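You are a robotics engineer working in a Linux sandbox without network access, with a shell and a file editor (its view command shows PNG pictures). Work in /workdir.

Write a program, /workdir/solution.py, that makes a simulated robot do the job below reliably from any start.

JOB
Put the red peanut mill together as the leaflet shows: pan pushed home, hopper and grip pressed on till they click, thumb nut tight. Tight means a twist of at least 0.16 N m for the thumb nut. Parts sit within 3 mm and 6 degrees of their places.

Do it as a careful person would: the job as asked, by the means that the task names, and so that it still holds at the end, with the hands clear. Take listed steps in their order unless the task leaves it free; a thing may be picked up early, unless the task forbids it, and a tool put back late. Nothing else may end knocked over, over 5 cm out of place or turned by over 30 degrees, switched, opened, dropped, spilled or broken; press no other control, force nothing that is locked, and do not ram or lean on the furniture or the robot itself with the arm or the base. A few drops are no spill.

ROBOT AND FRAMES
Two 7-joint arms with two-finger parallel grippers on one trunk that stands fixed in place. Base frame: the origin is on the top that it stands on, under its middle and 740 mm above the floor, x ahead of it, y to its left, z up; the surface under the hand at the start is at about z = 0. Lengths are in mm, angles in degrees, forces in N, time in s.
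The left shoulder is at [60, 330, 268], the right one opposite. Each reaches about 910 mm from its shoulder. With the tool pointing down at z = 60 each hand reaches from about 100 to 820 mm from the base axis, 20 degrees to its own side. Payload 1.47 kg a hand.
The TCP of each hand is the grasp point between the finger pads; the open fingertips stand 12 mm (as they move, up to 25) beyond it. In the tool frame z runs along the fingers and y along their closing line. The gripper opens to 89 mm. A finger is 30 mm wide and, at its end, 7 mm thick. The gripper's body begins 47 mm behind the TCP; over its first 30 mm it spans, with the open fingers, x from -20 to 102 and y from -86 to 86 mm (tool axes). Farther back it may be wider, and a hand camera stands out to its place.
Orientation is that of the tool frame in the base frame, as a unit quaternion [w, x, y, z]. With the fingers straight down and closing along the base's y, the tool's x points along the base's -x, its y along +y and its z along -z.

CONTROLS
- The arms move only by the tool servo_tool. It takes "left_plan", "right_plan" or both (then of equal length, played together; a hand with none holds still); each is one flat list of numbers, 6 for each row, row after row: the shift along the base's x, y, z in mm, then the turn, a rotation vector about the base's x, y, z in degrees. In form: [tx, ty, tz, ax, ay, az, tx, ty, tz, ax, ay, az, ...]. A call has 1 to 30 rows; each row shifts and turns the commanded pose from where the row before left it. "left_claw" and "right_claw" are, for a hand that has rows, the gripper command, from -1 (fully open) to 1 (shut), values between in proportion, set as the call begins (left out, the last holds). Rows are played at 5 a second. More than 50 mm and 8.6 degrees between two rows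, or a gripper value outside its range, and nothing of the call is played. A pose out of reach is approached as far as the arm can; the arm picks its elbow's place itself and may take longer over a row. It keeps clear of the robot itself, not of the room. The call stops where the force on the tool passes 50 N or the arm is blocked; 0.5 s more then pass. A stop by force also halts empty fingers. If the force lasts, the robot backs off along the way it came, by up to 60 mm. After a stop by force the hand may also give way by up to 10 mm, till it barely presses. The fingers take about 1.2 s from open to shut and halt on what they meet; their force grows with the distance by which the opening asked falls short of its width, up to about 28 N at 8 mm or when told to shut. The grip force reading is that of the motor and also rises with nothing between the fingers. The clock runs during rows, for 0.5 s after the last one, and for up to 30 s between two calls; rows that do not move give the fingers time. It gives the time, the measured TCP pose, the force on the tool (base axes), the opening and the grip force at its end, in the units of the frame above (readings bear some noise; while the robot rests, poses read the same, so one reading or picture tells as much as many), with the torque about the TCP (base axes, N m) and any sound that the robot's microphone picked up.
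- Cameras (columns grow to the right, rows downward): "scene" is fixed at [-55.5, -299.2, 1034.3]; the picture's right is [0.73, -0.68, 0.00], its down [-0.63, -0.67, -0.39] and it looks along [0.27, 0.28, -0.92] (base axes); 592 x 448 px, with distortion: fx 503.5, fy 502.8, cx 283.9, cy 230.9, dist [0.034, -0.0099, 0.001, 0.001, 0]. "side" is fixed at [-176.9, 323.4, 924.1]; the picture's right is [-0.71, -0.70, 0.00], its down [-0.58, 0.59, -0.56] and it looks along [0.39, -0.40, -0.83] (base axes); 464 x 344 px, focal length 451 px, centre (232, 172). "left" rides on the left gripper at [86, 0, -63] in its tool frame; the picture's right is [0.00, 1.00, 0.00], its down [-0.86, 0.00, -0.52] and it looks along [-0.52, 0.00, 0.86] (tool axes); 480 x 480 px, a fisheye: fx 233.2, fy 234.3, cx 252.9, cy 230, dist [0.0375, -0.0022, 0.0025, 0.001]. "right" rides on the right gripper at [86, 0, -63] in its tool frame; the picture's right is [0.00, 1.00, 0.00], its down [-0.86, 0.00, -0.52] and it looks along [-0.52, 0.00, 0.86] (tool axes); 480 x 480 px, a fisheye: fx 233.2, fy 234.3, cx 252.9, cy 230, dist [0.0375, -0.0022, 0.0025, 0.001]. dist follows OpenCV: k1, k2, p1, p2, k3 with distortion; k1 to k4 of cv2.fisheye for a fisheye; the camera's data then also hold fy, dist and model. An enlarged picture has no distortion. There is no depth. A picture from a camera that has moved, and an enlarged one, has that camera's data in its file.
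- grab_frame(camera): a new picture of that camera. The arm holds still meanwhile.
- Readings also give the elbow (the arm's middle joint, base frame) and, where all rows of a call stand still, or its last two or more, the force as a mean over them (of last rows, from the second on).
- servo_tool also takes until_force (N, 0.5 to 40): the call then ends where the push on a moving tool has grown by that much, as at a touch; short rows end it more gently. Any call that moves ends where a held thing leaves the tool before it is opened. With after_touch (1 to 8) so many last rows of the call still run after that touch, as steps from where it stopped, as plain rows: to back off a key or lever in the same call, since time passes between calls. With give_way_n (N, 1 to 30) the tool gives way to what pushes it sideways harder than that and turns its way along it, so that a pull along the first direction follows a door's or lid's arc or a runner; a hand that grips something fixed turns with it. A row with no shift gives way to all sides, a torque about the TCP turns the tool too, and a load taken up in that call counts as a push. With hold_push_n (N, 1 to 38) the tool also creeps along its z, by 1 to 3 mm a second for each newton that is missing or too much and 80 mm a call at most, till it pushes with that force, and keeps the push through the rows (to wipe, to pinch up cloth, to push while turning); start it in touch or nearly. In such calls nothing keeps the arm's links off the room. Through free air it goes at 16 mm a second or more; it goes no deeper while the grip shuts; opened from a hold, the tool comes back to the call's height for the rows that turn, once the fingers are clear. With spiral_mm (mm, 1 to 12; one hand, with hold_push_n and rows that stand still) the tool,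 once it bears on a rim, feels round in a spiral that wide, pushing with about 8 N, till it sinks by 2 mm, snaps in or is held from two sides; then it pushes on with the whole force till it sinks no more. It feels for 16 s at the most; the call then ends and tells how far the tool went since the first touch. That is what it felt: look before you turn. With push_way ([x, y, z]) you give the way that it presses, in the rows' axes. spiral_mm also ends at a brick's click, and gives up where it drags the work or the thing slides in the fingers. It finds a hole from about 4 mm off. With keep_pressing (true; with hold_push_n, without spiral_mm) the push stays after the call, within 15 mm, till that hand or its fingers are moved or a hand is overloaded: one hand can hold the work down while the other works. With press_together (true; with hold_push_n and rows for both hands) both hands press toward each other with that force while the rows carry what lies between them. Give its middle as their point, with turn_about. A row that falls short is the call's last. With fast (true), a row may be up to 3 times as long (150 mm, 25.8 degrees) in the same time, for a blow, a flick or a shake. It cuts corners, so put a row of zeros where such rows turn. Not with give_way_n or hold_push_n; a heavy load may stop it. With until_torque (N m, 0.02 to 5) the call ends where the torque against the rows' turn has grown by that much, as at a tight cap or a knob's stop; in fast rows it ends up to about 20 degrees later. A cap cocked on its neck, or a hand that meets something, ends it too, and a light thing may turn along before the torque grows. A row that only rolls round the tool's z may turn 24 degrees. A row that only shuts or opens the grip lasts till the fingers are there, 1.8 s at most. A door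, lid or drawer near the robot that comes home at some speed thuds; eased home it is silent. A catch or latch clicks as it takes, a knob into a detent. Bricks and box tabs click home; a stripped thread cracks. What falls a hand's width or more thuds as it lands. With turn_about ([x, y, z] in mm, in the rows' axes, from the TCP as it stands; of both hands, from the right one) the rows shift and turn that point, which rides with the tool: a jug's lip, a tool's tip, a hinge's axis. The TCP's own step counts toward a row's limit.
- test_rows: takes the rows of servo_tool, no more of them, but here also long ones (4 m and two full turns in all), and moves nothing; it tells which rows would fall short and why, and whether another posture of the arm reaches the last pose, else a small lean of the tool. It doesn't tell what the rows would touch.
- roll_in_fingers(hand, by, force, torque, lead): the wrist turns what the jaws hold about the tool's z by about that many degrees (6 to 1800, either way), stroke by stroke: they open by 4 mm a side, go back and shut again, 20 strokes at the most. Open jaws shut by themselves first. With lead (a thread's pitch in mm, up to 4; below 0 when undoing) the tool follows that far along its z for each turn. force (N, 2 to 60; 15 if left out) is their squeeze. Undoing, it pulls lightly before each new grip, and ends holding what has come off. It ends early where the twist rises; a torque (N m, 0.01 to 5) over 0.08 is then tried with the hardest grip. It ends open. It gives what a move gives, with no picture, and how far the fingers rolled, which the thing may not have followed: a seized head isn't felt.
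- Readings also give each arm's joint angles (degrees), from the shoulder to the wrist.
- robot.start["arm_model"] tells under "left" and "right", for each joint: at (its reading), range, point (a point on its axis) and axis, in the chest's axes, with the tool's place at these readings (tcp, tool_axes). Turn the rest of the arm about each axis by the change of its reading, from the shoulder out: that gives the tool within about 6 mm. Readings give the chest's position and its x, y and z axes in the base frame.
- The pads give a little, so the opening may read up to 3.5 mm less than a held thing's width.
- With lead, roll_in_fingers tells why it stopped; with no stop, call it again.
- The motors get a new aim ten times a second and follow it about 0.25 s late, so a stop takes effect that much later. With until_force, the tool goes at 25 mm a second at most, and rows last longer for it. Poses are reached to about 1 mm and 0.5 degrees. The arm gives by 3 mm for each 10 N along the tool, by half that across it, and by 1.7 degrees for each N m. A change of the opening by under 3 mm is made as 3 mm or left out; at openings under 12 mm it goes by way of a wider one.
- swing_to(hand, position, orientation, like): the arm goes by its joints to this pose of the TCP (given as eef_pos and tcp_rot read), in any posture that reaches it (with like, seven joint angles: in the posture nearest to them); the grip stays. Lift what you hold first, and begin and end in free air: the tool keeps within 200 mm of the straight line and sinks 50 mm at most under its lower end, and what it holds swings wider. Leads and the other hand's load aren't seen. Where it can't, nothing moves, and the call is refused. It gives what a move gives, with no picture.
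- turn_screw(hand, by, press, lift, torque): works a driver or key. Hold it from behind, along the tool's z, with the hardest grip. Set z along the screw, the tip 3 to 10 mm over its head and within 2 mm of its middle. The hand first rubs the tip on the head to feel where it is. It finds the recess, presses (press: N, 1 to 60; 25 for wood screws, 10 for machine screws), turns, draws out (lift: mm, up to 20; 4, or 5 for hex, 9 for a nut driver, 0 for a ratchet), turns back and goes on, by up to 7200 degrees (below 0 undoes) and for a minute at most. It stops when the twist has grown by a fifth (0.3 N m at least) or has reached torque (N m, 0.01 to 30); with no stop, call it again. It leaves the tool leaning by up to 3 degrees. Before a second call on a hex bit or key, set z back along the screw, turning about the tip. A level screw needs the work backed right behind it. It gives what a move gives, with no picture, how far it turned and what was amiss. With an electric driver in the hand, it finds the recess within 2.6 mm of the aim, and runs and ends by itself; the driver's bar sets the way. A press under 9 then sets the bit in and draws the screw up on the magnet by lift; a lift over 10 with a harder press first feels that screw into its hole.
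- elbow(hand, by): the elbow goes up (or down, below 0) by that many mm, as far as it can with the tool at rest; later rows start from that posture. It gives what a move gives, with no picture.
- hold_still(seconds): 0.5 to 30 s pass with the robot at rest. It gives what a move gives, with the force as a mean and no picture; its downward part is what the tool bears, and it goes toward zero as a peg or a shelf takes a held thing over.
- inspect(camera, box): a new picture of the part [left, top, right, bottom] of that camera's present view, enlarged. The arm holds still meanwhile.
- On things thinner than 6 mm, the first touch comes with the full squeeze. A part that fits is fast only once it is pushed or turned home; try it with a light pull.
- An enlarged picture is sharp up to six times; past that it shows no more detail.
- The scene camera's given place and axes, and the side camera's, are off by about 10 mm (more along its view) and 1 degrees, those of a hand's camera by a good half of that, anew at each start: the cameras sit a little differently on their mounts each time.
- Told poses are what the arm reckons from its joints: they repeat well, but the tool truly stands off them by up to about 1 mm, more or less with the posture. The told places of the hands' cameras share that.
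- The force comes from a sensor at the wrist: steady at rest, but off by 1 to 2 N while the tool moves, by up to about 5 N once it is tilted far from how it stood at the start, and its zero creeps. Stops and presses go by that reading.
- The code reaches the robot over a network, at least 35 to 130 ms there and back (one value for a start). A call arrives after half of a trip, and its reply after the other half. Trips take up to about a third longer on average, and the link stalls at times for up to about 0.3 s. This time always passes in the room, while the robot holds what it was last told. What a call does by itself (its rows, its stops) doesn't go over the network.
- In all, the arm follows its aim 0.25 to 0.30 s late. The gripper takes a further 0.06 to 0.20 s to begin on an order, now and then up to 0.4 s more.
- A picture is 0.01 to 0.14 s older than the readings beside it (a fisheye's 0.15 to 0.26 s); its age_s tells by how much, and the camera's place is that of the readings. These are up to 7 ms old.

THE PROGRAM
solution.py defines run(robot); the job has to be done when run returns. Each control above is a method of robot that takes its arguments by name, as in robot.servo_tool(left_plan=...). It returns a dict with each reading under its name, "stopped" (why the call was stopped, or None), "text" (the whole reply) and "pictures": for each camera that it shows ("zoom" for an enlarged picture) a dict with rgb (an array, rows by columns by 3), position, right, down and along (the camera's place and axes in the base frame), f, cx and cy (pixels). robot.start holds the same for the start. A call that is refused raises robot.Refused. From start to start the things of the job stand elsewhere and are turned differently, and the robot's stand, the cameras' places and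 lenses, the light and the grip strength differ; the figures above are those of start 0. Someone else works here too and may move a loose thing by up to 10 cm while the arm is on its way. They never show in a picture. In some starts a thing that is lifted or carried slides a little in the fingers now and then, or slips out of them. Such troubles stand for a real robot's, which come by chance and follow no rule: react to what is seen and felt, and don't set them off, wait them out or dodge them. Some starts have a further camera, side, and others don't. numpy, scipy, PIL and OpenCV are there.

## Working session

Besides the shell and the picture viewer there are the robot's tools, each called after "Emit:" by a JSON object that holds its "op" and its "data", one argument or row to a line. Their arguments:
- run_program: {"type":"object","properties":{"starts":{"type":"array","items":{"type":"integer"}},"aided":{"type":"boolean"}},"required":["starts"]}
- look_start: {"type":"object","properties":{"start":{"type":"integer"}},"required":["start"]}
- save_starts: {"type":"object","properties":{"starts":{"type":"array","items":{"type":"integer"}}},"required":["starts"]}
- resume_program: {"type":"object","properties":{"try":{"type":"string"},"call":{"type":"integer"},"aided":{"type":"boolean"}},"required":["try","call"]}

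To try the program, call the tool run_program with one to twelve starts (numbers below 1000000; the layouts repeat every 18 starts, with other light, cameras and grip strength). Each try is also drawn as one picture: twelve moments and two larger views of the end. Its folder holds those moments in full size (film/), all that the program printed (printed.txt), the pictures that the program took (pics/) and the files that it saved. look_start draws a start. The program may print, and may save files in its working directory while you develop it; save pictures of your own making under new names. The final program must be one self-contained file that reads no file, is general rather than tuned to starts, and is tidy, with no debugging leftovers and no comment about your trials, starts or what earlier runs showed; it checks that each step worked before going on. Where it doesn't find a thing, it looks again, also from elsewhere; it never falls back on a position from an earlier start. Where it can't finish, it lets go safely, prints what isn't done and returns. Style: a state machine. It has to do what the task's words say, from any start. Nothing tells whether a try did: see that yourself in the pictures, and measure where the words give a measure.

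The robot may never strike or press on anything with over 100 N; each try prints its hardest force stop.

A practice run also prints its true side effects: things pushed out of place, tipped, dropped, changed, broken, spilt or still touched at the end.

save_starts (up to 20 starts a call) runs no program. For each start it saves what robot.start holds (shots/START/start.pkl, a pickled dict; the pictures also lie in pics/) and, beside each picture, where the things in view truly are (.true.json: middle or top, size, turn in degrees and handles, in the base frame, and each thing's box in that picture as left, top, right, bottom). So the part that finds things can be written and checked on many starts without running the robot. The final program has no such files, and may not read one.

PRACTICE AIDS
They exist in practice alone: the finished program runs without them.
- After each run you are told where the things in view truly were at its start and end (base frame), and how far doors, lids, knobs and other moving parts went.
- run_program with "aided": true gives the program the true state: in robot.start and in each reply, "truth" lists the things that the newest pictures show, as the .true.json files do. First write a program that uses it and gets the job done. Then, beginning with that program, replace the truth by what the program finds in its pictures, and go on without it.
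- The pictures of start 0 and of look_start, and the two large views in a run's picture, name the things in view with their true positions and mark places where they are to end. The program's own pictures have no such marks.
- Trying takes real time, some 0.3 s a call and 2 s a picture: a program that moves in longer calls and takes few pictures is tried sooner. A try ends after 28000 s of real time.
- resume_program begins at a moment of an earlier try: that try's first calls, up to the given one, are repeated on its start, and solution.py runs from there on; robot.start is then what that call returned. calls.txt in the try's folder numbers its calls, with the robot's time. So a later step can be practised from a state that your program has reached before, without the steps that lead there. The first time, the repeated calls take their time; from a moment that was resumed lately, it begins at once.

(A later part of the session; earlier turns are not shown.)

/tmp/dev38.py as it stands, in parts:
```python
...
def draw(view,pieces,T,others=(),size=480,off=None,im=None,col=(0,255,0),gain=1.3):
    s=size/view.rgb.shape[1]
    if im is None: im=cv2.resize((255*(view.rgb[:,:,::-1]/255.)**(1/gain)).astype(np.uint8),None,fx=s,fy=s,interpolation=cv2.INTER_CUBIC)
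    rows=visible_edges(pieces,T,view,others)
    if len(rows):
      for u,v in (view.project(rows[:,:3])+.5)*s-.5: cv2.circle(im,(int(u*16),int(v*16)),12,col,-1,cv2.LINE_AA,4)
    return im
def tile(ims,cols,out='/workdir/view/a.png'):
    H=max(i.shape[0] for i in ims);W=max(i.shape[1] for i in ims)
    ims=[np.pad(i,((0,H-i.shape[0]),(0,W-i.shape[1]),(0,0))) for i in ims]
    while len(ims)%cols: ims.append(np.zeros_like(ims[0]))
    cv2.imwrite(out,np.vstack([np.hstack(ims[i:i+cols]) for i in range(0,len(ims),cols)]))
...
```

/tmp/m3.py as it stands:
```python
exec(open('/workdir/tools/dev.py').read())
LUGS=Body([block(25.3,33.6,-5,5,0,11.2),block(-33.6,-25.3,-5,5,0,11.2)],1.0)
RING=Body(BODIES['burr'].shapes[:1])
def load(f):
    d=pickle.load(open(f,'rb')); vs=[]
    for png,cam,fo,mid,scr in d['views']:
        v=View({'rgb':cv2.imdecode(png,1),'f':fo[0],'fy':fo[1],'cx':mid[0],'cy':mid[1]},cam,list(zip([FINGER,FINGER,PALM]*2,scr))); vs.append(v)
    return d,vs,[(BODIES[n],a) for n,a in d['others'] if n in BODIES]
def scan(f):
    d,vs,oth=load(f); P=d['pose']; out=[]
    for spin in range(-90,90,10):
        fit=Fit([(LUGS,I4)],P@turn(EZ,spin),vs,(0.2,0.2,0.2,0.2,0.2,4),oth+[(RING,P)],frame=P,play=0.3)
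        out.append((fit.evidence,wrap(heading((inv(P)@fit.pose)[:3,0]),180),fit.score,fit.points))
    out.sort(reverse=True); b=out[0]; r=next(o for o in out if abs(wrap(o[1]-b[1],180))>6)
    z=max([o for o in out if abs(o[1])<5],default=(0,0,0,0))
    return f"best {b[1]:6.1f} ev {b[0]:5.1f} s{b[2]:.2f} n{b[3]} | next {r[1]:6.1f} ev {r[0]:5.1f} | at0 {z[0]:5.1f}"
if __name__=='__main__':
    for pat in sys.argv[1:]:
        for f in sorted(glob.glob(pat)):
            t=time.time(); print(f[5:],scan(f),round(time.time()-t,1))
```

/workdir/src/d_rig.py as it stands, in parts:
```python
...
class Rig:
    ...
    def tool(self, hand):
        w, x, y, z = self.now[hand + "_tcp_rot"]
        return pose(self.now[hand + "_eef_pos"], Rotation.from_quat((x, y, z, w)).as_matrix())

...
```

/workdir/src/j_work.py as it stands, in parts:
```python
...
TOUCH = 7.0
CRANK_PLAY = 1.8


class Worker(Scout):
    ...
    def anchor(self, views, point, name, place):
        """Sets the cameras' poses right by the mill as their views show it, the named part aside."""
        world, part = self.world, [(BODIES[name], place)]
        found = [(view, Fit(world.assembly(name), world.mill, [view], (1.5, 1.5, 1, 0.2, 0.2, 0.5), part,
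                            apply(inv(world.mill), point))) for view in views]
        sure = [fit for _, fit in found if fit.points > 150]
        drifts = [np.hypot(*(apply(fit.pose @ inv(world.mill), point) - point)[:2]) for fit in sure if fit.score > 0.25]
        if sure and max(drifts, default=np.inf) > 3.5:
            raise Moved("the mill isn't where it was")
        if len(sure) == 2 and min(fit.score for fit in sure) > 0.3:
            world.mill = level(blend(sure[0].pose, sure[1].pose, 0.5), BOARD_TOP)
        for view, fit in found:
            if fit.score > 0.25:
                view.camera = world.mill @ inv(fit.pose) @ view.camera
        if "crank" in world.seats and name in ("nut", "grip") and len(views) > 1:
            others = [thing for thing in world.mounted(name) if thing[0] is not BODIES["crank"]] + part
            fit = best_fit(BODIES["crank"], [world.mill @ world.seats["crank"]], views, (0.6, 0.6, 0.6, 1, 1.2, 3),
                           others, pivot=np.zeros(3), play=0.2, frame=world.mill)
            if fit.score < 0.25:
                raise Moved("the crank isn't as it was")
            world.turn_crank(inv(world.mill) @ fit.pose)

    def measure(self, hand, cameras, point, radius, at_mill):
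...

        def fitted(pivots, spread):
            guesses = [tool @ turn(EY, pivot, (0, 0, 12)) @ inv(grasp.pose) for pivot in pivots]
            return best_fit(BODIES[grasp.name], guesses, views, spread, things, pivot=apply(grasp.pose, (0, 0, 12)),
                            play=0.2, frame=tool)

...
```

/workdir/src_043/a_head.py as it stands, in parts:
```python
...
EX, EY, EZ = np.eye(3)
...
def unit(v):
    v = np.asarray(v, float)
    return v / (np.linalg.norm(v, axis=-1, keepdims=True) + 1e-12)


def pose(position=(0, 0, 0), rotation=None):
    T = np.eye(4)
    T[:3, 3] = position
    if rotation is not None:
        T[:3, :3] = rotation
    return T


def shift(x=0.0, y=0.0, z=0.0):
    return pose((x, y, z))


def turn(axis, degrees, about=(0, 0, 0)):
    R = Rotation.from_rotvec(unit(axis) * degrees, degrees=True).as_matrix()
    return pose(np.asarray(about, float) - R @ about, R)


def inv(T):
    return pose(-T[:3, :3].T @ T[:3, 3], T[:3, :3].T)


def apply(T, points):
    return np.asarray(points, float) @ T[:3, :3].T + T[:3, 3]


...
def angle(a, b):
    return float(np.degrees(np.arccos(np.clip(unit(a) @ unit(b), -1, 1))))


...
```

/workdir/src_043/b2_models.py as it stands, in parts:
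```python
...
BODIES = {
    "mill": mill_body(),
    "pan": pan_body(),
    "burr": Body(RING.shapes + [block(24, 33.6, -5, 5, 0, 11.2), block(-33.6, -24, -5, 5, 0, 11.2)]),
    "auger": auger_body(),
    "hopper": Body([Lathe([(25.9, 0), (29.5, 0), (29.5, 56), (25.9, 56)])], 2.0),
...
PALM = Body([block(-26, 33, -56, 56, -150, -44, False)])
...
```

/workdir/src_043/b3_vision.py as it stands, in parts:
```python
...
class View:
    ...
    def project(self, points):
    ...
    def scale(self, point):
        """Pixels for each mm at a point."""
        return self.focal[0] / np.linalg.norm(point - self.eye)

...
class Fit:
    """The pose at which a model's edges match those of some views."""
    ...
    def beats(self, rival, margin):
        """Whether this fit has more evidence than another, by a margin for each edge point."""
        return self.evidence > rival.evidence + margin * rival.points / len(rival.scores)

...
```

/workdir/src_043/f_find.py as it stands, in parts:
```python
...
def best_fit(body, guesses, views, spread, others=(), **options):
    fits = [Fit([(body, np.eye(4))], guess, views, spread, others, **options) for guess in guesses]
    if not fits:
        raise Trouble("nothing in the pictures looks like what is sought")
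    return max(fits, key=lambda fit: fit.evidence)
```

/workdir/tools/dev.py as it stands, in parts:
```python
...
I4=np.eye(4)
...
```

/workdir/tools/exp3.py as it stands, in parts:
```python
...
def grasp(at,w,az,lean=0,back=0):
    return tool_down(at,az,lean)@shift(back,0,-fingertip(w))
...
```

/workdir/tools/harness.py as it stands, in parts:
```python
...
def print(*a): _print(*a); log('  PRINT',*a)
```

```bash
cd /workdir && sed -n 170,204p runs/047_start88/log.txt | cut -c1-260; python3 tools/show.py 047_start88 0592 0596 0600 0604; cat tools/show.py; cat tools/dev.py | head -60
```

```text
571 grip pick (sim 1060, real 1384)
   begin right cost 3.0 w29 yaw 180 lean -45 at [-19.1   0.   36.2] q [-3, 6, -13, 124, 25, 84, 25]
   confirm 575 grip [0.54] w0.40 n200 [-0.1  0.3  0. ] [-0.  -0.   0.2] 
   confirm 578 grip [0.47] w0.41 n182 [ 0.2 -0.2 -0. ] [-0.2 -0.1 -0. ] 
   > 580 r  p [411.6, -328.9, 34.8] F [0.2, 0.7, -0.1] w 28.3
582 grip carry (sim 1084, real 1411)
   begin right cost 0.9 to [ 75.5  -0.3 149.5] tilt 3 q [49, 2, -9, 119, 32, 89, -139]
   crank [0.67, 0.45] n321 [-0.4 -0.3  0.2] [-0.1  3.5 -0. ]
   measure 592 grip [0.43, 0.41] w0.36 n357 [ 0.9 -0.4  0. ] [-0.3 -2.4 -0.1] [0.59/482 [1.  0.4 0.4]] [0.51/1021 [ 1. -0.  0.]]
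592 grip insert (sim 1098, real 1432)
   crank [0.68, 0.59] n259 [-0.7 -0.3  0.3] [-0.4  3.7 -0.1]
   measure 596 grip [0.41, 0.31] w0.29 n344 [ 1.2 -1.7 -1.3] [-1.9 -2.6 -0.3] [0.60/449 [ 0.4 -0.1  0.7]] [0.53/939 [ 0.1 -0.4  0.4]]
   crank [0.66, 0.6] n250 [-0.7 -0.2  0.3] [-0.   3.6 -0.2]
   measure 600 grip [0.46, 0.27] w0.31 n347 [-10.3   1.7  -7.8] [ 4.5 22.7 -0.5] [0.59/448 [ 0.1 -0.2  0.8]] [0.53/935 [-0.1 -0.4  0.4]]
   crank [0.62, 0.59] n220 [-0.6 -0.2  0.4] [ 0.   3.6 -0.2]
   measure 604 grip [0.39, 0.36] w0.31 n301 [-2.1  0.4  3.5] [0.9 7.6 0.9] [0.57/490 [ 0.2 -0.4  0.8]] [0.53/929 [ 0.1 -0.4  0.6]]
   ease 607 -20.3:0.3 -19.3:0.3/F3,1
   crank [0.61, 0.57] n211 [-0.6 -0.2  0.4] [ 0.   3.6 -0.2]
   measure 611 grip [0.42, 0.36] w0.31 n301 [-1.7  1.3  2.3] [1.8 6.  0.6] [0.55/495 [ 0.3 -0.4  0.7]] [0.53/925 [ 0.  -0.4  0.5]]
   crank [0.67, 0.59] n176 [-0.6 -0.3  0.4] [ 0.   3.6 -0.2]
   measure 615 grip [0.43, 0.38] w0.33 n300 [ 5.3 -1.   1. ] [-1.9 -7.1 -0.1] [0.57/464 [ 0.1 -0.3  1. ]] [0.53/928 [-0.  -0.3  0.5]]
   crank [0.64, 0.59] n187 [-0.6 -0.3  0.5] [ 0.1  3.6 -0.2]
   measure 619 grip [0.44, 0.36] w0.33 n308 [-0.7  1.3  2.3] [ 2.7  4.  -0.1] [0.58/424 [ 0.2 -0.1  1.1]] [0.54/932 [ 0.1 -0.3  0.5]]
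   ease 623 -20.1:0.5 -19.0:0.2/F3,1 -18.1:0.3/F7,2
   crank [0.62, 0.6] n175 [-0.5 -0.3  0.5] [ 0.1  3.6 -0.3]
   measure 627 grip [0.42, 0.35] w0.32 n347 [ 1.3 -0.2  0.2] [-0.1 -2.8 -0.3] [0.57/395 [ 0.3 -0.4  1.1]] [0.54/925 [-0.  -0.4  0.6]]
   crank [0.65, 0.59] n177 [-0.5 -0.4  0.5] [ 0.1  3.5 -0.3]
   measure 631 grip [0.44, 0.38] w0.33 n297 [-0.6  1.1  2.5] [ 3.1  3.8 -0.4] [0.58/420 [ 0.2 -0.2  1. ]] [0.53/927 [-0.1 -0.3  0.6]]
   ease 635 -20.0:0.6 -18.9:0.2/F3,2 -18.2:0.4/F6,2
   crank [0.66, 0.62] n185 [-0.5 -0.4  0.5] [ 0.1  3.6 -0.2]
   measure 639 grip [0.44, 0.37] w0.32 n296 [-0.9  1.1  2.6] [ 2.8  4.4 -0.2] [0.57/441 [ 0.3 -1.   1. ]] [0.54/932 [ 0.  -0.6  0.6]]
   crank [0.67, 0.59] n167 [-0.5 -0.4  0.6] [ 0.2  3.6 -0.2]
   measure 643 grip [0.46, 0.39] w0.35 n293 [-2.1  1.   2.9] [2.7 6.9 0.4] [0.59/451 [ 0.2 -0.4  0.8]] [0.53/922 [-0.1 -0.3  0.4]]
  PRINT grip, insert: it has shifted in the fingers
!! TROUBLE
import cv2,numpy as np,sys,glob
ims=[]
for a in sys.argv[2:]:
    for f in sorted(glob.glob(f'/workdir/runs/{sys.argv[1]}*/{a}*.jpg')):
        im=cv2.imread(f); im=np.pad(im,((0,0),(0,840-im.shape[1]),(0,0))); t=f.split('/')[-2][4:]+' '+f.split('/')[-1][:-4]
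        cv2.putText(im,t,(3,16),0,0.55,(0,0,0),3);cv2.putText(im,t,(3,16),0,0.55,(0,255,255),1); ims.append(im)
cols=1 if len(ims)<3 else 2
while len(ims)%cols: ims.append(ims[0]*0)
out=np.vstack([np.hstack(ims[i:i+cols]) for i in range(0,len(ims),cols)])
if cols==2: out=cv2.resize(out,None,fx=.8,fy=.8,interpolation=cv2.INTER_AREA)
cv2.imwrite('/workdir/view/a.png',out)
import glob,pickle,time,sys,json,inspect,os
SRC=sorted(glob.glob('/workdir/src/*.py'))
for _f in SRC: exec(compile(open(_f).read(),_f,'exec'))
np.set_printoptions(precision=2,suppress=True,linewidth=170)
def told(p):
    u,_,v=np.linalg.svd(np.c_[p['right'],p['down'],p['along']]); return pose(p['position'],u@v)
def old_view(f,he=None):
    p=pickle.load(open(f,'rb')); C=told(p)
    x=np.load(f"/workdir/runs/004_start0/he_{p['cam'][0]}.npy") if he is None else he
    v=View(p,C@twist(np.r_[x[:3],x[3:]/300])); v.p=p; return v
def draw(view,pieces,T,others=(),size=480,off=None,im=None,col=(0,255,0),gain=1.3):
    s=size/view.rgb.shape[1]
    if im is None: im=cv2.resize((255*(view.rgb[:,:,::-1]/255.)**(1/gain)).astype(np.uint8),None,fx=s,fy=s,interpolation=cv2.INTER_CUBIC)
    rows=visible_edges(pieces,T,view,others)
    if len(rows):
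      for u,v in (view.project(rows[:,:3])+.5)*s-.5: cv2.circle(im,(int(u*16),int(v*16)),12,col,-1,cv2.LINE_AA,4)
    return im
def tile(ims,cols,out='/workdir/view/a.png'):
    H=max(i.shape[0] for i in ims);W=max(i.shape[1] for i in ims)
    ims=[np.pad(i,((0,H-i.shape[0]),(0,W-i.shape[1]),(0,0))) for i in ims]
    while len(ims)%cols: ims.append(np.zeros_like(ims[0]))
    cv2.imwrite(out,np.vstack([np.hstack(ims[i:i+cols]) for i in range(0,len(ims),cols)]))
def label(im,t,y=14): cv2.putText(im,t,(3,y),0,0.45,(0,0,0),3);cv2.putText(im,t,(3,y),0,0.45,(0,255,255),1); return im
def load_view(f):
    t=pickle.load(open(f,'rb')); return View({'rgb':t[0],'f':t[2][0],'fy':t[2][1],'cx':t[3][0],'cy':t[3][1]},t[1])
I4=np.eye(4)
NAMES={'peanut mill':'mill','catch pan':'pan','ring burr':'burr','auger':'auger','hopper cover':'cover','crank':'crank','hopper':'hopper','thumb nut':'nut','crank grip':'grip','mill leaflet':'leaflet','mill board':'board'}
def truth(s):
    return {NAMES[t['name']]:t for f in glob.glob(f'/workdir/shots/{s}/pics/000_*.true.json') for t in json.load(open(f))['things'] if t['name'] in NAMES}
def survey(s):
    f=sorted(glob.glob(f'/workdir/runs/*_start{s}/survey.pkl'))[-1]; d=pickle.load(open(f,'rb'))
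    d['views']=[View({'rgb':rgb,'f':fo[0],'fy':fo[1],'cx':m[0],'cy':m[1]},T@d['mounts'][h],gripper_screens(T,88.8)) for h,T,rgb,fo,m in d['shots']]
    return d
ORDER=['pan','burr','auger','hopper','cover','crank','nut','grip']
def world_of(s):
    w=World(); w.mill_in_doubt=False; tr=truth(s); w.mill,w.board,w.leaflet,w.loose=pickle.load(open(f'/workdir/shots/{s}/world.pkl','rb'))
    for n,T in w.loose.items():
        b=BODIES[n]
        if tr[n]['tilt']==0: T=level(T,0)
        T=T.copy(); T[:3,3]+=np.array(tr[n]['centre'])-apply(T,b.centre); w.loose[n]=T
    st=pickle.load(open(f'/workdir/shots/{s}/start.pkl','rb')); chest = pose(st["chest position"], np.array(st["chest axes"]).T)
    return w,{h:Arm(st['arm_model'][h],chest) for h in HANDS}
def describe(G):
    z=G[:3,2]; y=G[:3,1]; yaw=heading(np.cross(y,EZ)); f=turn(EZ,yaw)[:3,0]
    return f"yaw {yaw:4.0f} lean {np.degrees(np.arctan2(z@f,-z[2])):4.0f} at {np.round(G[:3,3])}"
TN={id(b):n for n,b in BODIES.items()}; TN.update({id(TABLE):'table',id(STAND):'stand',id(FOOT):'foot',id(BACK_WALL):'wall',id(CLUTTER):'clutter'})
def worst(things,poses,balls):
    poses=list(poses); r=[(min(room_among([t],carried(p,balls))[0] for p in poses),TN.get(id(t[0]),'?')) for t in things]; r.sort(); return f'{r[0][1]} {r[0][0]:.1f}'
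def explain(arms,o,things,opening):
    arm=arms[o.hand]; q=[o.posture]
    for T in o.way[1:]: q.append(arm.solve(T[None],q[-1],12)[0][0])
    q=np.array(q); b=whole_arm(arm,q); r=sorted((room_among([t],b[:,3:11]).min(),TN.get(id(t[0]),'?')) for t in things)[0]
    return f"pads {worst(things,stations(o.way[None]),pad_balls(opening))}; shell {worst(things,stations(o.way[None]),shell_balls(opening))}; strain {arm.strain(q).max():.1f} links {r[1]} {r[0]:.0f} self {room_between(b[:,8:],b[:,:3]).min()+10:.0f} q {q[-1].round().astype(int).tolist()}"
class _R:
    Refused=Exception
def job_at(run,call=None):
    f=sorted(glob.glob(f'/workdir/runs/{run}/ck_*.pkl')); f=f[-1] if call is None else f'/workdir/runs/{run}/ck_{call:04d}.pkl'
    c=pickle.load(open(f,'rb')); r=_R(); r.start=c['start']; job=Job(r)
    job.world.mill_in_doubt=False; job.rig.now=c['now']; job.rig.mounts,job.rig.aims=c['rig']; job.world.__dict__.update(c['world']); job.__dict__.update(c['job'])
    job.load={h:Grasp(*g) if g else None for h,g in job.load.items()}
```

View /workdir/view/a.png

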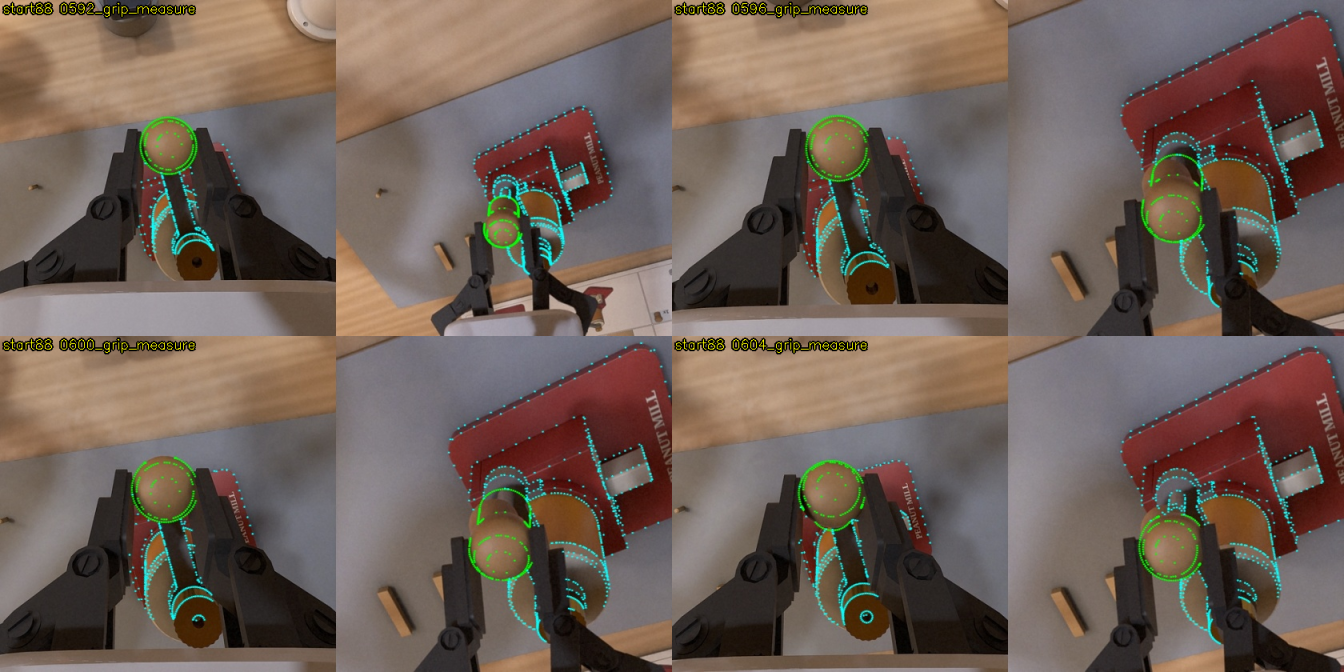

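```bash
cd /workdir && cat > /tmp/g1.py <<'E'
exec(open('/tmp/m3.py').read().split("def scan")[0])
ims=[]
for c in sys.argv[2:]:
    f=glob.glob(f'runs/{sys.argv[1]}/{c}*.pkl')[0]
    d,vs,oth=load(f)
    for v in vs[1:]:
        uv=v.project(apply(d['pose'],(0,0,15)))[0]; r=int(45*v.scale(d['pose'][:3,3]))
        print(c,v.rgb.shape,'scale',v.scale(d['pose'][:3,3]),'line',unit(v.eye-d['pose'][:3,3]),np.linalg.norm(v.eye-d['pose'][:3,3]))
        for P,col in ((None,None),(d['guess'],(0,255,0))):
            S=v.rgb.shape[1]*3
            im=draw(v,[(BODIES['grip'],I4)],P if P is not None else shift(z=9999),oth,S,gain=1.6)
            x,y=(uv*3).astype(int); R=r*3
            im=np.pad(im,((R,R),(R,R),(0,0)))[y:y+2*R,x:x+2*R]
            ims.append(cv2.resize(im,(420,420),interpolation=cv2.INTER_AREA))
tile(ims,3 if len(ims)%3==0 else 2)
E
python3 /tmp/g1.py 047_start88 0596 0852
```

```text
0596 (480, 480, 3) scale 2.8415569007116055 line [-0.47  0.18  0.87] 320.52851018816835
0852 (480, 480, 3) scale 2.838044329953354 line [-0.46  0.18  0.87] 319.93862478354026
```

View /workdir/view/a.png

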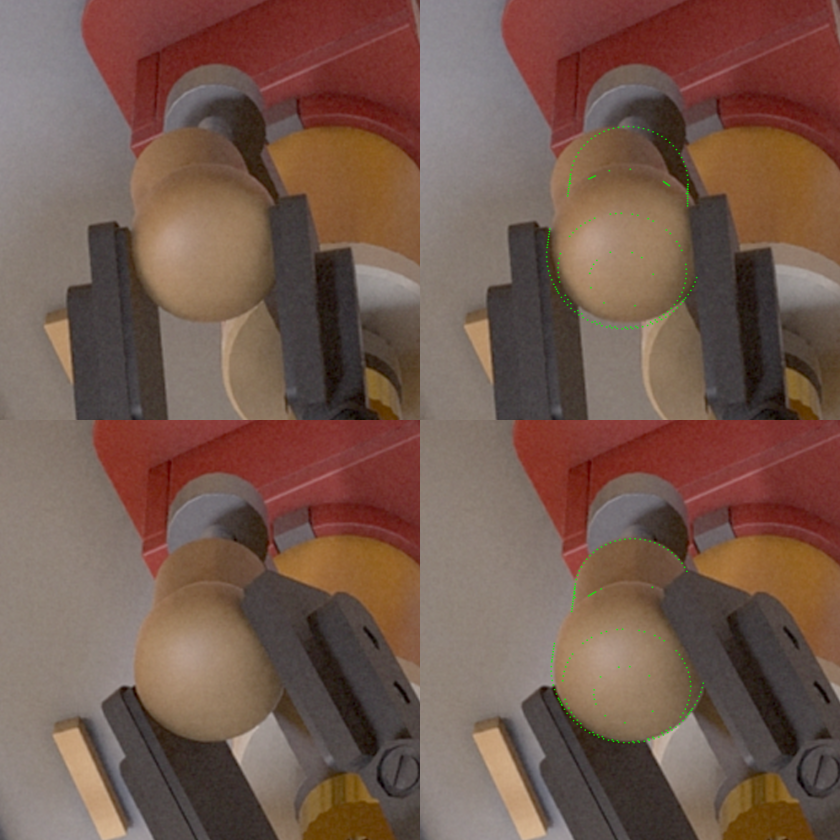

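```bash
cd /workdir && cat > /tmp/g2.py <<'E'
exec(open('/tmp/m3.py').read().split("def scan")[0])
B=BODIES['grip']
for pat in sys.argv[1:]:
  for f in sorted(glob.glob(pat)):
    d,vs,oth=load(f); G=d['guess']
    tools=[a for b,a in vs[0].screens if b is PALM]; tool=min(tools,key=lambda T:np.linalg.norm(T[:3,3]-G[:3,3]))
    a=Fit([(B,I4)],G,vs,(2.5,1.2,2.5,1.5,4,1.5),oth,pivot=apply(inv(G)@tool,(0,0,12)),play=0.2,frame=tool)
    b=Fit([(B,I4)],G,vs,(2.5,1.2,2.5,6,6,6),oth,pivot=np.array([0,0,27.]),play=0.2,frame=tool)
    def dd(x): return f"{np.round(x.scores,2)} ev{x.evidence:5.1f} d{np.linalg.norm((x.pose-G)[:3,3]):4.1f} t{angle(x.pose[:3,2],G[:3,2]):4.1f}"
    print(f[5:-17],dd(a),'|',dd(b),f"| diff {np.linalg.norm((a.pose-b.pose)[:3,3]):.1f} {angle(a.pose[:3,2],b.pose[:3,2]):.1f}")
E
python3 /tmp/g2.py 'runs/047_start88/059*grip_measure.pkl' 'runs/047_start88/08*grip_measure.pkl' 'runs/047_start9*/*grip_measure.pkl' 'runs/047_start7*/*grip_measure.pkl' 'runs/047_start8[56]/*grip_measure.pkl' 'runs/043*/*grip_measure.pkl'
```

```text
047_start88/0592 [0.43 0.41] ev 30.3 d 0.9 t 2.4 | [0.43 0.42] ev 30.6 d 1.0 t 2.5 | diff 0.0 0.1
047_start88/0596 [0.41 0.3 ] ev 16.3 d 2.3 t 2.9 | [0.44 0.27] ev 16.1 d 2.6 t 4.0 | diff 0.6 2.5
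047_start88/0848 [0.43 0.49] ev 35.2 d 0.9 t 1.0 | [0.43 0.49] ev 35.6 d 1.0 t 1.3 | diff 0.1 0.3
047_start88/0852 [0.45 0.47] ev 34.1 d 0.2 t 0.3 | [0.44 0.47] ev 34.1 d 0.2 t 0.3 | diff 0.0 0.0
047_start91/0589 [0.42 0.5 ] ev 34.6 d 1.3 t 1.4 | [0.42 0.51] ev 35.3 d 1.2 t 1.7 | diff 0.2 0.4
047_start91/0593 [0.42 0.54] ev 38.0 d 0.3 t 0.1 | [0.42 0.54] ev 38.0 d 0.3 t 0.1 | diff 0.0 0.0
047_start93/0537 [0.36 0.58] ev 36.5 d 1.9 t 1.4 | [0.34 0.6 ] ev 37.6 d 3.2 t 3.7 | diff 2.1 4.4
047_start93/0541 [0.37 0.6 ] ev 40.3 d 0.6 t 1.1 | [0.36 0.61] ev 39.8 d 1.2 t 2.4 | diff 0.6 1.5
047_start94/0490 [0.62 0.51] ev 68.2 d 1.6 t 0.3 | [0.62 0.51] ev 68.4 d 1.6 t 0.3 | diff 0.0 0.0
047_start94/0494 [0.61 0.57] ev 73.0 d 0.2 t 0.3 | [0.61 0.57] ev 73.0 d 0.2 t 0.3 | diff 0.0 0.0
047_start94/0498 [0.61 0.57] ev 72.7 d 0.4 t 0.2 | [0.61 0.57] ev 72.7 d 0.4 t 0.2 | diff 0.0 0.0
047_start94/0502 [0.61 0.54] ev 69.4 d 0.3 t 0.1 | [0.61 0.54] ev 69.3 d 0.3 t 0.1 | diff 0.0 0.0
047_start95/0590 [0.63 0.44] ev 52.9 d 1.7 t 0.8 | [0.63 0.44] ev 53.3 d 1.7 t 0.8 | diff 0.0 0.0
047_start95/0594 [0.63 0.47] ev 56.5 d 0.5 t 0.2 | [0.63 0.47] ev 56.4 d 0.5 t 0.3 | diff 0.0 0.0
047_start96/0511 [0.3 0.6] ev 33.9 d 1.9 t 2.2 | [0.43 0.57] ev 38.0 d 4.2 t 7.8 | diff 3.2 6.1
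047_start96/0515 [0.42 0.65] ev 46.5 d 1.3 t 2.2 | [0.43 0.65] ev 46.6 d 1.0 t 2.0 | diff 0.3 0.5
047_start96/0519 [0.4  0.66] ev 45.7 d 0.2 t 0.3 | [0.4  0.66] ev 45.3 d 0.1 t 0.2 | diff 0.0 0.1
047_start78/0506 [0.41 0.47] ev 31.6 d 2.3 t 1.4 | [0.42 0.45] ev 30.4 d 2.3 t 2.0 | diff 0.3 0.8
047_start78/0510 [0.38 0.53] ev 34.3 d 1.6 t 3.8 | [0.38 0.53] ev 34.5 d 1.6 t 3.9 | diff 0.1 0.2
047_start78/0514 [0.35 0.55] ev 34.2 d 0.5 t 0.4 | [0.36 0.55] ev 34.7 d 0.5 t 0.5 | diff 0.1 0.1
047_start85/0498 [0.41 0.52] ev 35.1 d 1.3 t 0.4 | [0.41 0.51] ev 34.1 d 1.6 t 1.3 | diff 0.4 0.9
047_start85/0502 [0.41 0.51] ev 34.5 d 0.4 t 1.4 | [0.42 0.51] ev 34.6 d 0.9 t 2.4 | diff 0.5 1.0
047_start85/0506 [0.39 0.49] ev 31.7 d 0.1 t 0.6 | [0.39 0.52] ev 34.2 d 0.6 t 1.5 | diff 0.5 1.0
047_start86/0516 [0.66 0.67] ev 62.9 d 2.5 t 4.0 | [0.68 0.66] ev 63.7 d 2.6 t 4.6 | diff 0.1 0.6
047_start86/0520 [0.61 0.61] ev 55.1 d 0.9 t 0.4 | [0.61 0.61] ev 54.9 d 0.9 t 0.5 | diff 0.0 0.0
043_start84/0530 [0.63 0.28] ev 41.4 d 1.3 t 1.9 | [0.63 0.29] ev 41.6 d 1.3 t 2.0 | diff 0.0 0.0
043_start84/0534 [0.74 0.42] ev 57.8 d 1.3 t 3.4 | [0.74 0.42] ev 58.0 d 1.3 t 3.4 | diff 0.0 0.0
043_start84/0538 [0.72 0.39] ev 54.0 d 0.5 t 0.2 | [0.72 0.39] ev 54.0 d 0.5 t 0.2 | diff 0.0 0.0
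043_start85/0500 [0.47 0.44] ev 33.3 d 2.0 t 1.8 | [0.47 0.45] ev 33.6 d 1.9 t 2.0 | diff 0.2 0.4
043_start85/0504 [0.45 0.5 ] ev 36.6 d 0.7 t 1.3 | [0.45 0.5 ] ev 36.5 d 0.8 t 1.4 | diff 0.1 0.2
043_start85/0508 [0.46 0.47] ev 34.7 d 0.1 t 0.1 | [0.46 0.47] ev 34.7 d 0.1 t 0.1 | diff 0.0 0.0
043_start86/0615 [0.57 0.45] ev 55.5 d 1.3 t 2.2 | [0.57 0.45] ev 55.3 d 1.3 t 2.2 | diff 0.0 0.0
043_start86/0619 [0.5  0.49] ev 51.5 d 0.2 t 0.2 | [0.5  0.49] ev 51.5 d 0.2 t 0.2 | diff 0.0 0.0
043_start87/0500 [0.43 0.52] ev 39.8 d 3.3 t 4.7 | [0.43 0.52] ev 39.7 d 3.4 t 4.9 | diff 0.1 0.3
043_start87/0504 [0.4 0.5] ev 33.9 d 0.3 t 0.9 | [0.39 0.5 ] ev 33.4 d 0.3 t 0.9 | diff 0.0 0.0
043_start87/0508 [0.42 0.52] ev 38.1 d 0.5 t 0.2 | [0.43 0.52] ev 38.1 d 0.5 t 0.2 | diff 0.0 0.0
043_start88/0711 [0.42 0.4 ] ev 29.4 d 0.8 t 0.8 | [0.42 0.4 ] ev 29.4 d 0.8 t 0.8 | diff 0.0 0.0
043_start88/0715 [0.45 0.42] ev 33.5 d 0.3 t 0.4 | [0.45 0.42] ev 33.6 d 0.3 t 0.5 | diff 0.0 0.1
043_start89/0550 [0.58 0.31] ev 41.7 d 0.6 t 0.4 | [0.59 0.31] ev 41.7 d 0.6 t 0.4 | diff 0.0 0.0
043_start89/0588 [0.39 0.46] ev 27.9 d 1.1 t 0.9 | [0.4  0.46] ev 28.1 d 1.2 t 0.9 | diff 0.0 0.1
043_start89/0592 [0.42 0.54] ev 36.5 d 0.3 t 0.6 | [0.42 0.54] ev 36.1 d 0.3 t 0.6 | diff 0.0 0.1
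043_start90/0506 [0.44 0.53] ev 44.8 d 1.2 t 0.4 | [0.45 0.53] ev 45.1 d 1.2 t 0.4 | diff 0.0 0.0
043_start90/0510 [0.46 0.56] ev 48.7 d 0.6 t 0.2 | [0.46 0.56] ev 48.7 d 0.6 t 0.2 | diff 0.0 0.0
043_start91/0656 [0.43 0.51] ev 36.0 d 1.7 t 1.2 | [0.43 0.51] ev 36.3 d 1.6 t 1.6 | diff 0.2 0.3
043_start91/0660 [0.43 0.53] ev 37.9 d 0.2 t 0.3 | [0.43 0.53] ev 37.7 d 0.2 t 0.4 | diff 0.0 0.1
043_start91/0743 [0.56 0.47] ev 50.8 d 5.5 t10.5 | [0.56 0.47] ev 50.6 d 5.6 t10.7 | diff 0.1 0.3
043_start91/0749 [0.56 0.62] ev 57.6 d 0.5 t 0.7 | [0.56 0.62] ev 57.4 d 0.5 t 0.7 | diff 0.0 0.0
043_start91/0753 [0.57 0.6 ] ev 57.6 d 0.6 t 0.6 | [0.57 0.6 ] ev 57.6 d 0.6 t 0.6 | diff 0.0 0.1
```

```bash
cd /workdir && cat > /tmp/g3.py <<'E'
exec(open('/tmp/m3.py').read().split("def scan")[0])
B=BODIES['grip']; ims=[]
for c in sys.argv[2:]:
    f=glob.glob(f'runs/{sys.argv[1]}/{c}*.pkl')[0]
    d,vs,oth=load(f); G=d['guess']
    tools=[a for b,a in vs[0].screens if b is PALM]; tool=min(tools,key=lambda T:np.linalg.norm(T[:3,3]-G[:3,3]))
    c0=apply(G,(0,0,27)); y=tool[:3,1]; x=unit(np.cross(y,G[:3,2])); out=[]
    for a in range(-30,31,10):
      for b in range(-30,31,15):
        g=turn(x,a,c0)@turn(y,b,c0)@G
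        ft=Fit([(B,I4)],g,vs,(2.5,1.2,2.5,4,6,4),oth,pivot=np.array([0,0,27.]),play=0.2,frame=tool)
        out.append((ft.evidence,ft))
    out.sort(key=lambda o:-o[0])
    for e,ft in out[:4]:
        z=ft.pose[:3,2]; print(c,f"ev {e:.1f}",np.round(ft.scores,2),'roll',round(np.degrees(np.arcsin(z@y)),1),'pivot',round(np.degrees(np.arcsin(z@x)),1),'knob',tool[:3,:3].T@(apply(ft.pose,(0,0,27))-c0), 'in tool',apply(inv(tool)@ft.pose,(0,0,27)))
    ft=out[0][1]
    for v in vs:
        uv=v.project(apply(d['pose'],(0,0,15)))[0]; r=int(35*v.scale(d['pose'][:3,3]))
        S=v.rgb.shape[1]*3
        im=draw(v,[(B,I4)],ft.pose,oth,S,gain=1.6)
        x_,y_=(uv*3).astype(int); R=r*3
        im=np.pad(im,((R,R),(R,R),(0,0)))[y_:y_+2*R,x_:x_+2*R]
        ims.append(cv2.resize(im,(380,380),interpolation=cv2.INTER_AREA))
tile(ims,4)
E
python3 /tmp/g3.py 047_start88 0592 0596 0600 0604
```

```text
0592 ev 30.6 [0.42 0.42] roll 0.8 pivot 2.3 knob [-0.17  0.36 -0.11] in tool [ 6.83  0.36 19.85]
0592 ev 30.6 [0.43 0.42] roll 0.5 pivot 2.5 knob [-0.12  0.32 -0.17] in tool [ 6.88  0.32 19.8 ]
0592 ev 29.9 [0.43 0.41] roll 0.2 pivot 2.6 knob [-0.1   0.29 -0.19] in tool [ 6.9   0.29 19.77]
0592 ev 17.3 [0.45 0.28] roll -22.6 pivot -2.4 knob [-0.07  0.48 -0.2 ] in tool [ 6.93  0.48 19.77]
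0596 ev 29.4 [0.4  0.45] roll 11.4 pivot -1.0 knob [-0.77  0.76  1.26] in tool [ 6.12  1.08 21.05]
0596 ev 28.9 [0.4  0.45] roll 11.3 pivot -1.0 knob [-0.76  0.75  1.24] in tool [ 6.13  1.06 21.02]
0596 ev 28.2 [0.39 0.45] roll 11.4 pivot -1.1 knob [-0.74  0.74  1.23] in tool [ 6.15  1.06 21.02]
0596 ev 27.9 [0.39 0.45] roll 11.3 pivot -1.1 knob [-0.74  0.74  1.22] in tool [ 6.15  1.05 21.01]
0600 ev 25.5 [0.42 0.41] roll 11.5 pivot -33.4 knob [-3.45  0.1   4.37] in tool [ 6.38  1.22 20.94]
0600 ev 25.3 [0.43 0.39] roll 10.6 pivot -33.7 knob [-3.33 -0.17  4.28] in tool [ 6.51  0.95 20.85]
0600 ev 24.9 [0.43 0.4 ] roll 11.0 pivot -33.2 knob [-3.33 -0.06  4.23] in tool [ 6.51  1.06 20.79]
0600 ev 24.2 [0.41 0.4 ] roll 11.7 pivot -33.2 knob [-3.47  0.14  4.36] in tool [ 6.37  1.26 20.92]
0604 ev 20.9 [0.44 0.35] roll 10.5 pivot 6.0 knob [ 2.26 -0.11 -1.52] in tool [ 6.45  1.14 20.67]
0604 ev 20.3 [0.42 0.35] roll 11.0 pivot 6.2 knob [ 2.2  -0.   -1.52] in tool [ 6.39  1.25 20.67]
0604 ev 20.2 [0.42 0.35] roll 10.7 pivot 5.9 knob [ 2.26 -0.05 -1.51] in tool [ 6.44  1.2  20.67]
0604 ev 19.2 [0.41 0.34] roll -12.7 pivot -7.9 knob [ 2.02  0.31 -1.52] in tool [ 6.21  1.55 20.67]
```

View /workdir/view/a.png

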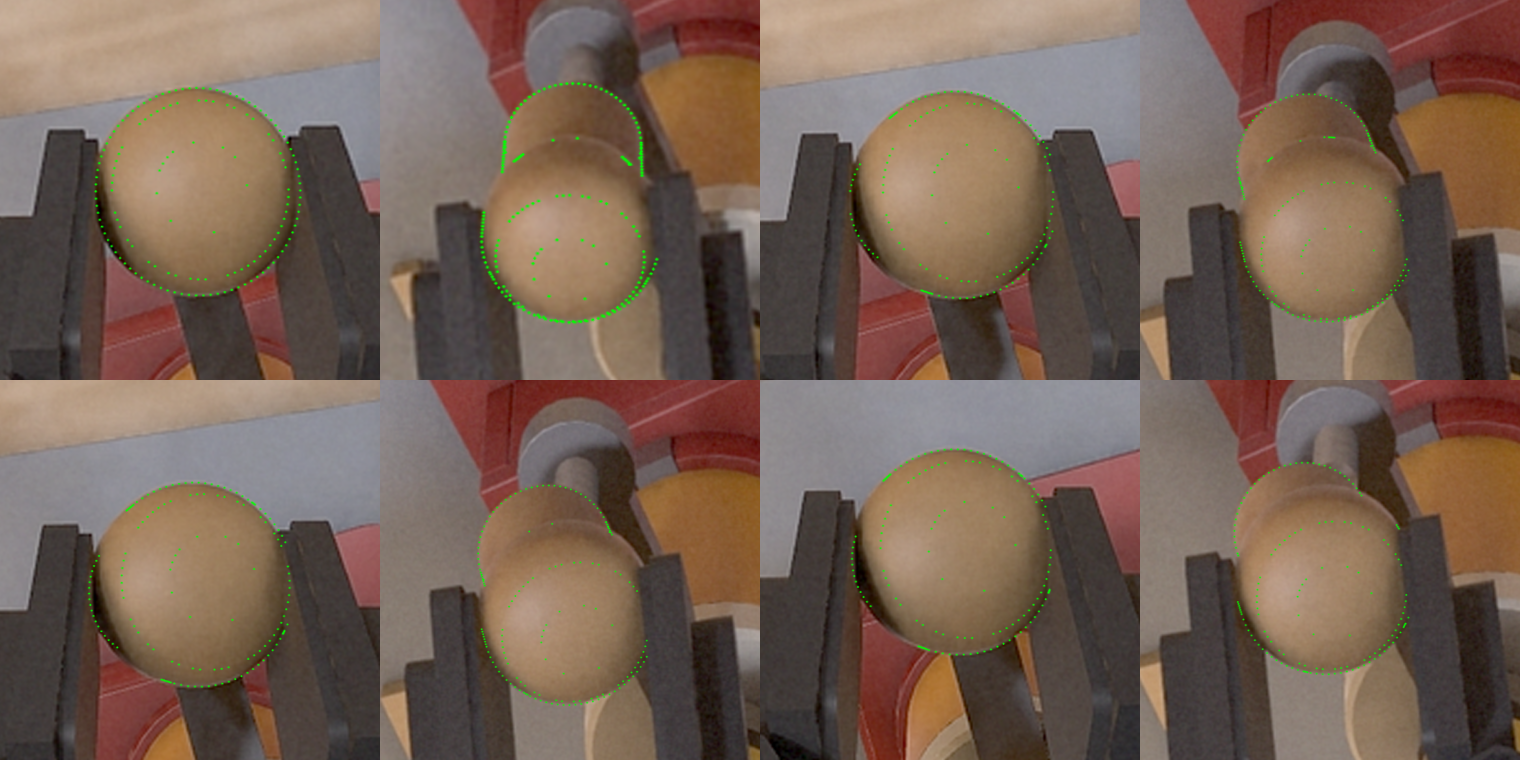

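```bash
cd /workdir && python3 - <<'E'
import re
p='src/j_work.py'; s=open(p).read()
old=s[s.index("        def fitted(pivots, spread):"):s.index("        if fit.score < 0.25:\n            raise Slipped")]
new='''        def fitted(tips, spread):
            across = np.cross(EY, grasp.pose[2, :3])
            guesses = [tool @ turn(across, roll, PINCH) @ turn(EY, pitch, PINCH) @ inv(grasp.pose)
                       for pitch, roll in tips]
            return best_fit(BODIES[grasp.name], guesses, views, spread, things, pivot=apply(grasp.pose, PINCH),
                            play=0.2, frame=tool)

        fit = fitted([(0, 0)], (2.5, 1.2, 2.5, 2, 4, 2))
        if fit.score < 0.42:
            tips = [*itertools.product(range(-60, 61, 15), [0]), *itertools.product((-10, 10), (-22, -11, 11, 22))]
            rival = fitted(tips, (5, 1.8, 5, 3, 7, 3))
            fit = rival if rival.beats(fit, 0.04) else fit
'''
s=s.replace(old,new).replace("CRANK_PLAY = 1.8\n","CRANK_PLAY = 1.8\nPINCH = (0, 0, 16)\n")
open(p,'w').write(s)
E
cat > /tmp/g4.py <<'E'
exec(open('/tmp/m3.py').read().split("def scan")[0])
for pat in sys.argv[1:]:
  for f in sorted(glob.glob(pat)):
    name=f.split('/')[-1].split('_')[1]; B=BODIES[name]
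    d,views,things=load(f); G=d['guess']
    tools=[a for b,a in views[0].screens if b is PALM]; tool=min(tools,key=lambda T:np.linalg.norm(T[:3,3]-G[:3,3]))
    gp=inv(G)@tool
    def fitted(tips, spread):
            across = np.cross(EY, gp[2, :3])
            guesses = [tool @ turn(across, roll, PINCH) @ turn(EY, pitch, PINCH) @ inv(gp) for pitch, roll in tips]
            return best_fit(B, guesses, views, spread, things, pivot=apply(gp, PINCH), play=0.2, frame=tool)
    t=time.time()
    old=Fit([(B,I4)],G,views,(2.5,1.2,2.5,1.5,4,1.5),things,pivot=apply(gp,(0,0,12)),play=0.2,frame=tool)
    a=fitted([(0,0)],(2.5,1.2,2.5,2,4,2))
    def dd(x):
        z=tool[:3,:3].T@x.pose[:3,2]
        return f"{np.round(x.scores,2)} ev{x.evidence:5.1f} d{np.linalg.norm((x.pose-old.pose)[:3,3]):4.1f} t{angle(x.pose[:3,2],old.pose[:3,2]):4.1f} roll{np.degrees(np.arcsin(z[1])):5.1f}"
    if a.score<0.42:
        b=fitted([*itertools.product(range(-60, 61, 15), [0]), *itertools.product((-10, 10), (-22, -11, 11, 22))],(5,1.8,5,3,7,3))
        print(f[5:-12],dd(a),'|',dd(b),'WINS' if b.beats(a,0.04) else '',round(time.time()-t,1))
    elif np.linalg.norm((a.pose-old.pose)[:3,3])>0.4: print(f[5:-12],dd(a))
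E
python3 /tmp/g4.py 'runs/047_start88/059*grip_measure.pkl' 'runs/047_start9*/*_measure.pkl' 'runs/047_start7*/*_measure.pkl' 'runs/047_start8[56]/*_measure.pkl' 2>&1 | cut -c1-170
```

```text
047_start88/0592_grip [0.42 0.41] ev 29.8 d 0.0 t 0.0 roll  0.4 | [0.44 0.43] ev 32.7 d 0.2 t 0.6 roll  1.0  1.5
047_start88/0596_grip [0.43 0.26] ev 14.5 d 0.4 t 1.5 roll -1.9 | [0.39 0.45] ev 27.8 d 5.9 t12.6 roll 11.5 WINS 1.6
047_start91/0126_pan [0.43 0.57] ev 82.7 d 0.6 t 0.1 roll  0.4
047_start91/0229_auger [0.18 0.17] ev -9.4 d 0.1 t 0.1 roll  0.7 | [0.41 0.6 ] ev 29.4 d20.9 t17.4 roll  0.4 WINS 1.4
047_start95/0133_pan [0.29 0.55] ev 55.9 d 0.1 t 0.0 roll -0.1 | [0.3  0.55] ev 57.5 d 0.2 t 0.1 roll  0.0  2.0
047_start78/0143_pan [0.34 0.51] ev 43.3 d 1.7 t 0.1 roll -0.1
047_start78/0148_pan [0.29 0.16] ev-11.9 d 5.5 t 3.6 roll -1.0 | [0.36 0.47] ev 51.9 d 7.9 t21.4 roll  0.0 WINS 1.9
047_start78/0152_pan [0.28 0.17] ev-12.6 d 0.1 t 0.0 roll -0.2 | [0.34 0.48] ev 52.1 d10.4 t17.3 roll  0.0 WINS 2.0
047_start85/0123_pan [0.32 0.52] ev 58.0 d 0.0 t 0.0 roll -1.6 | [0.32 0.52] ev 58.2 d 0.0 t 0.0 roll -1.5  1.9
047_start85/0128_pan [0.27 0.55] ev 61.9 d 0.0 t 0.0 roll -0.1 | [0.26 0.55] ev 61.9 d 0.0 t 0.0 roll -0.1  2.1
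047_start85/0132_pan [0.23 0.58] ev 67.1 d 0.5 t 0.1 roll -0.1 | [0.23 0.59] ev 68.4 d 0.0 t 0.0 roll -0.1  2.1
047_start85/0136_pan [0.28 0.41] ev 34.7 d 0.6 t 1.1 roll -0.2 | [0.23 0.58] ev 67.2 d 1.4 t 0.3 roll -0.1 WINS 2.0
```

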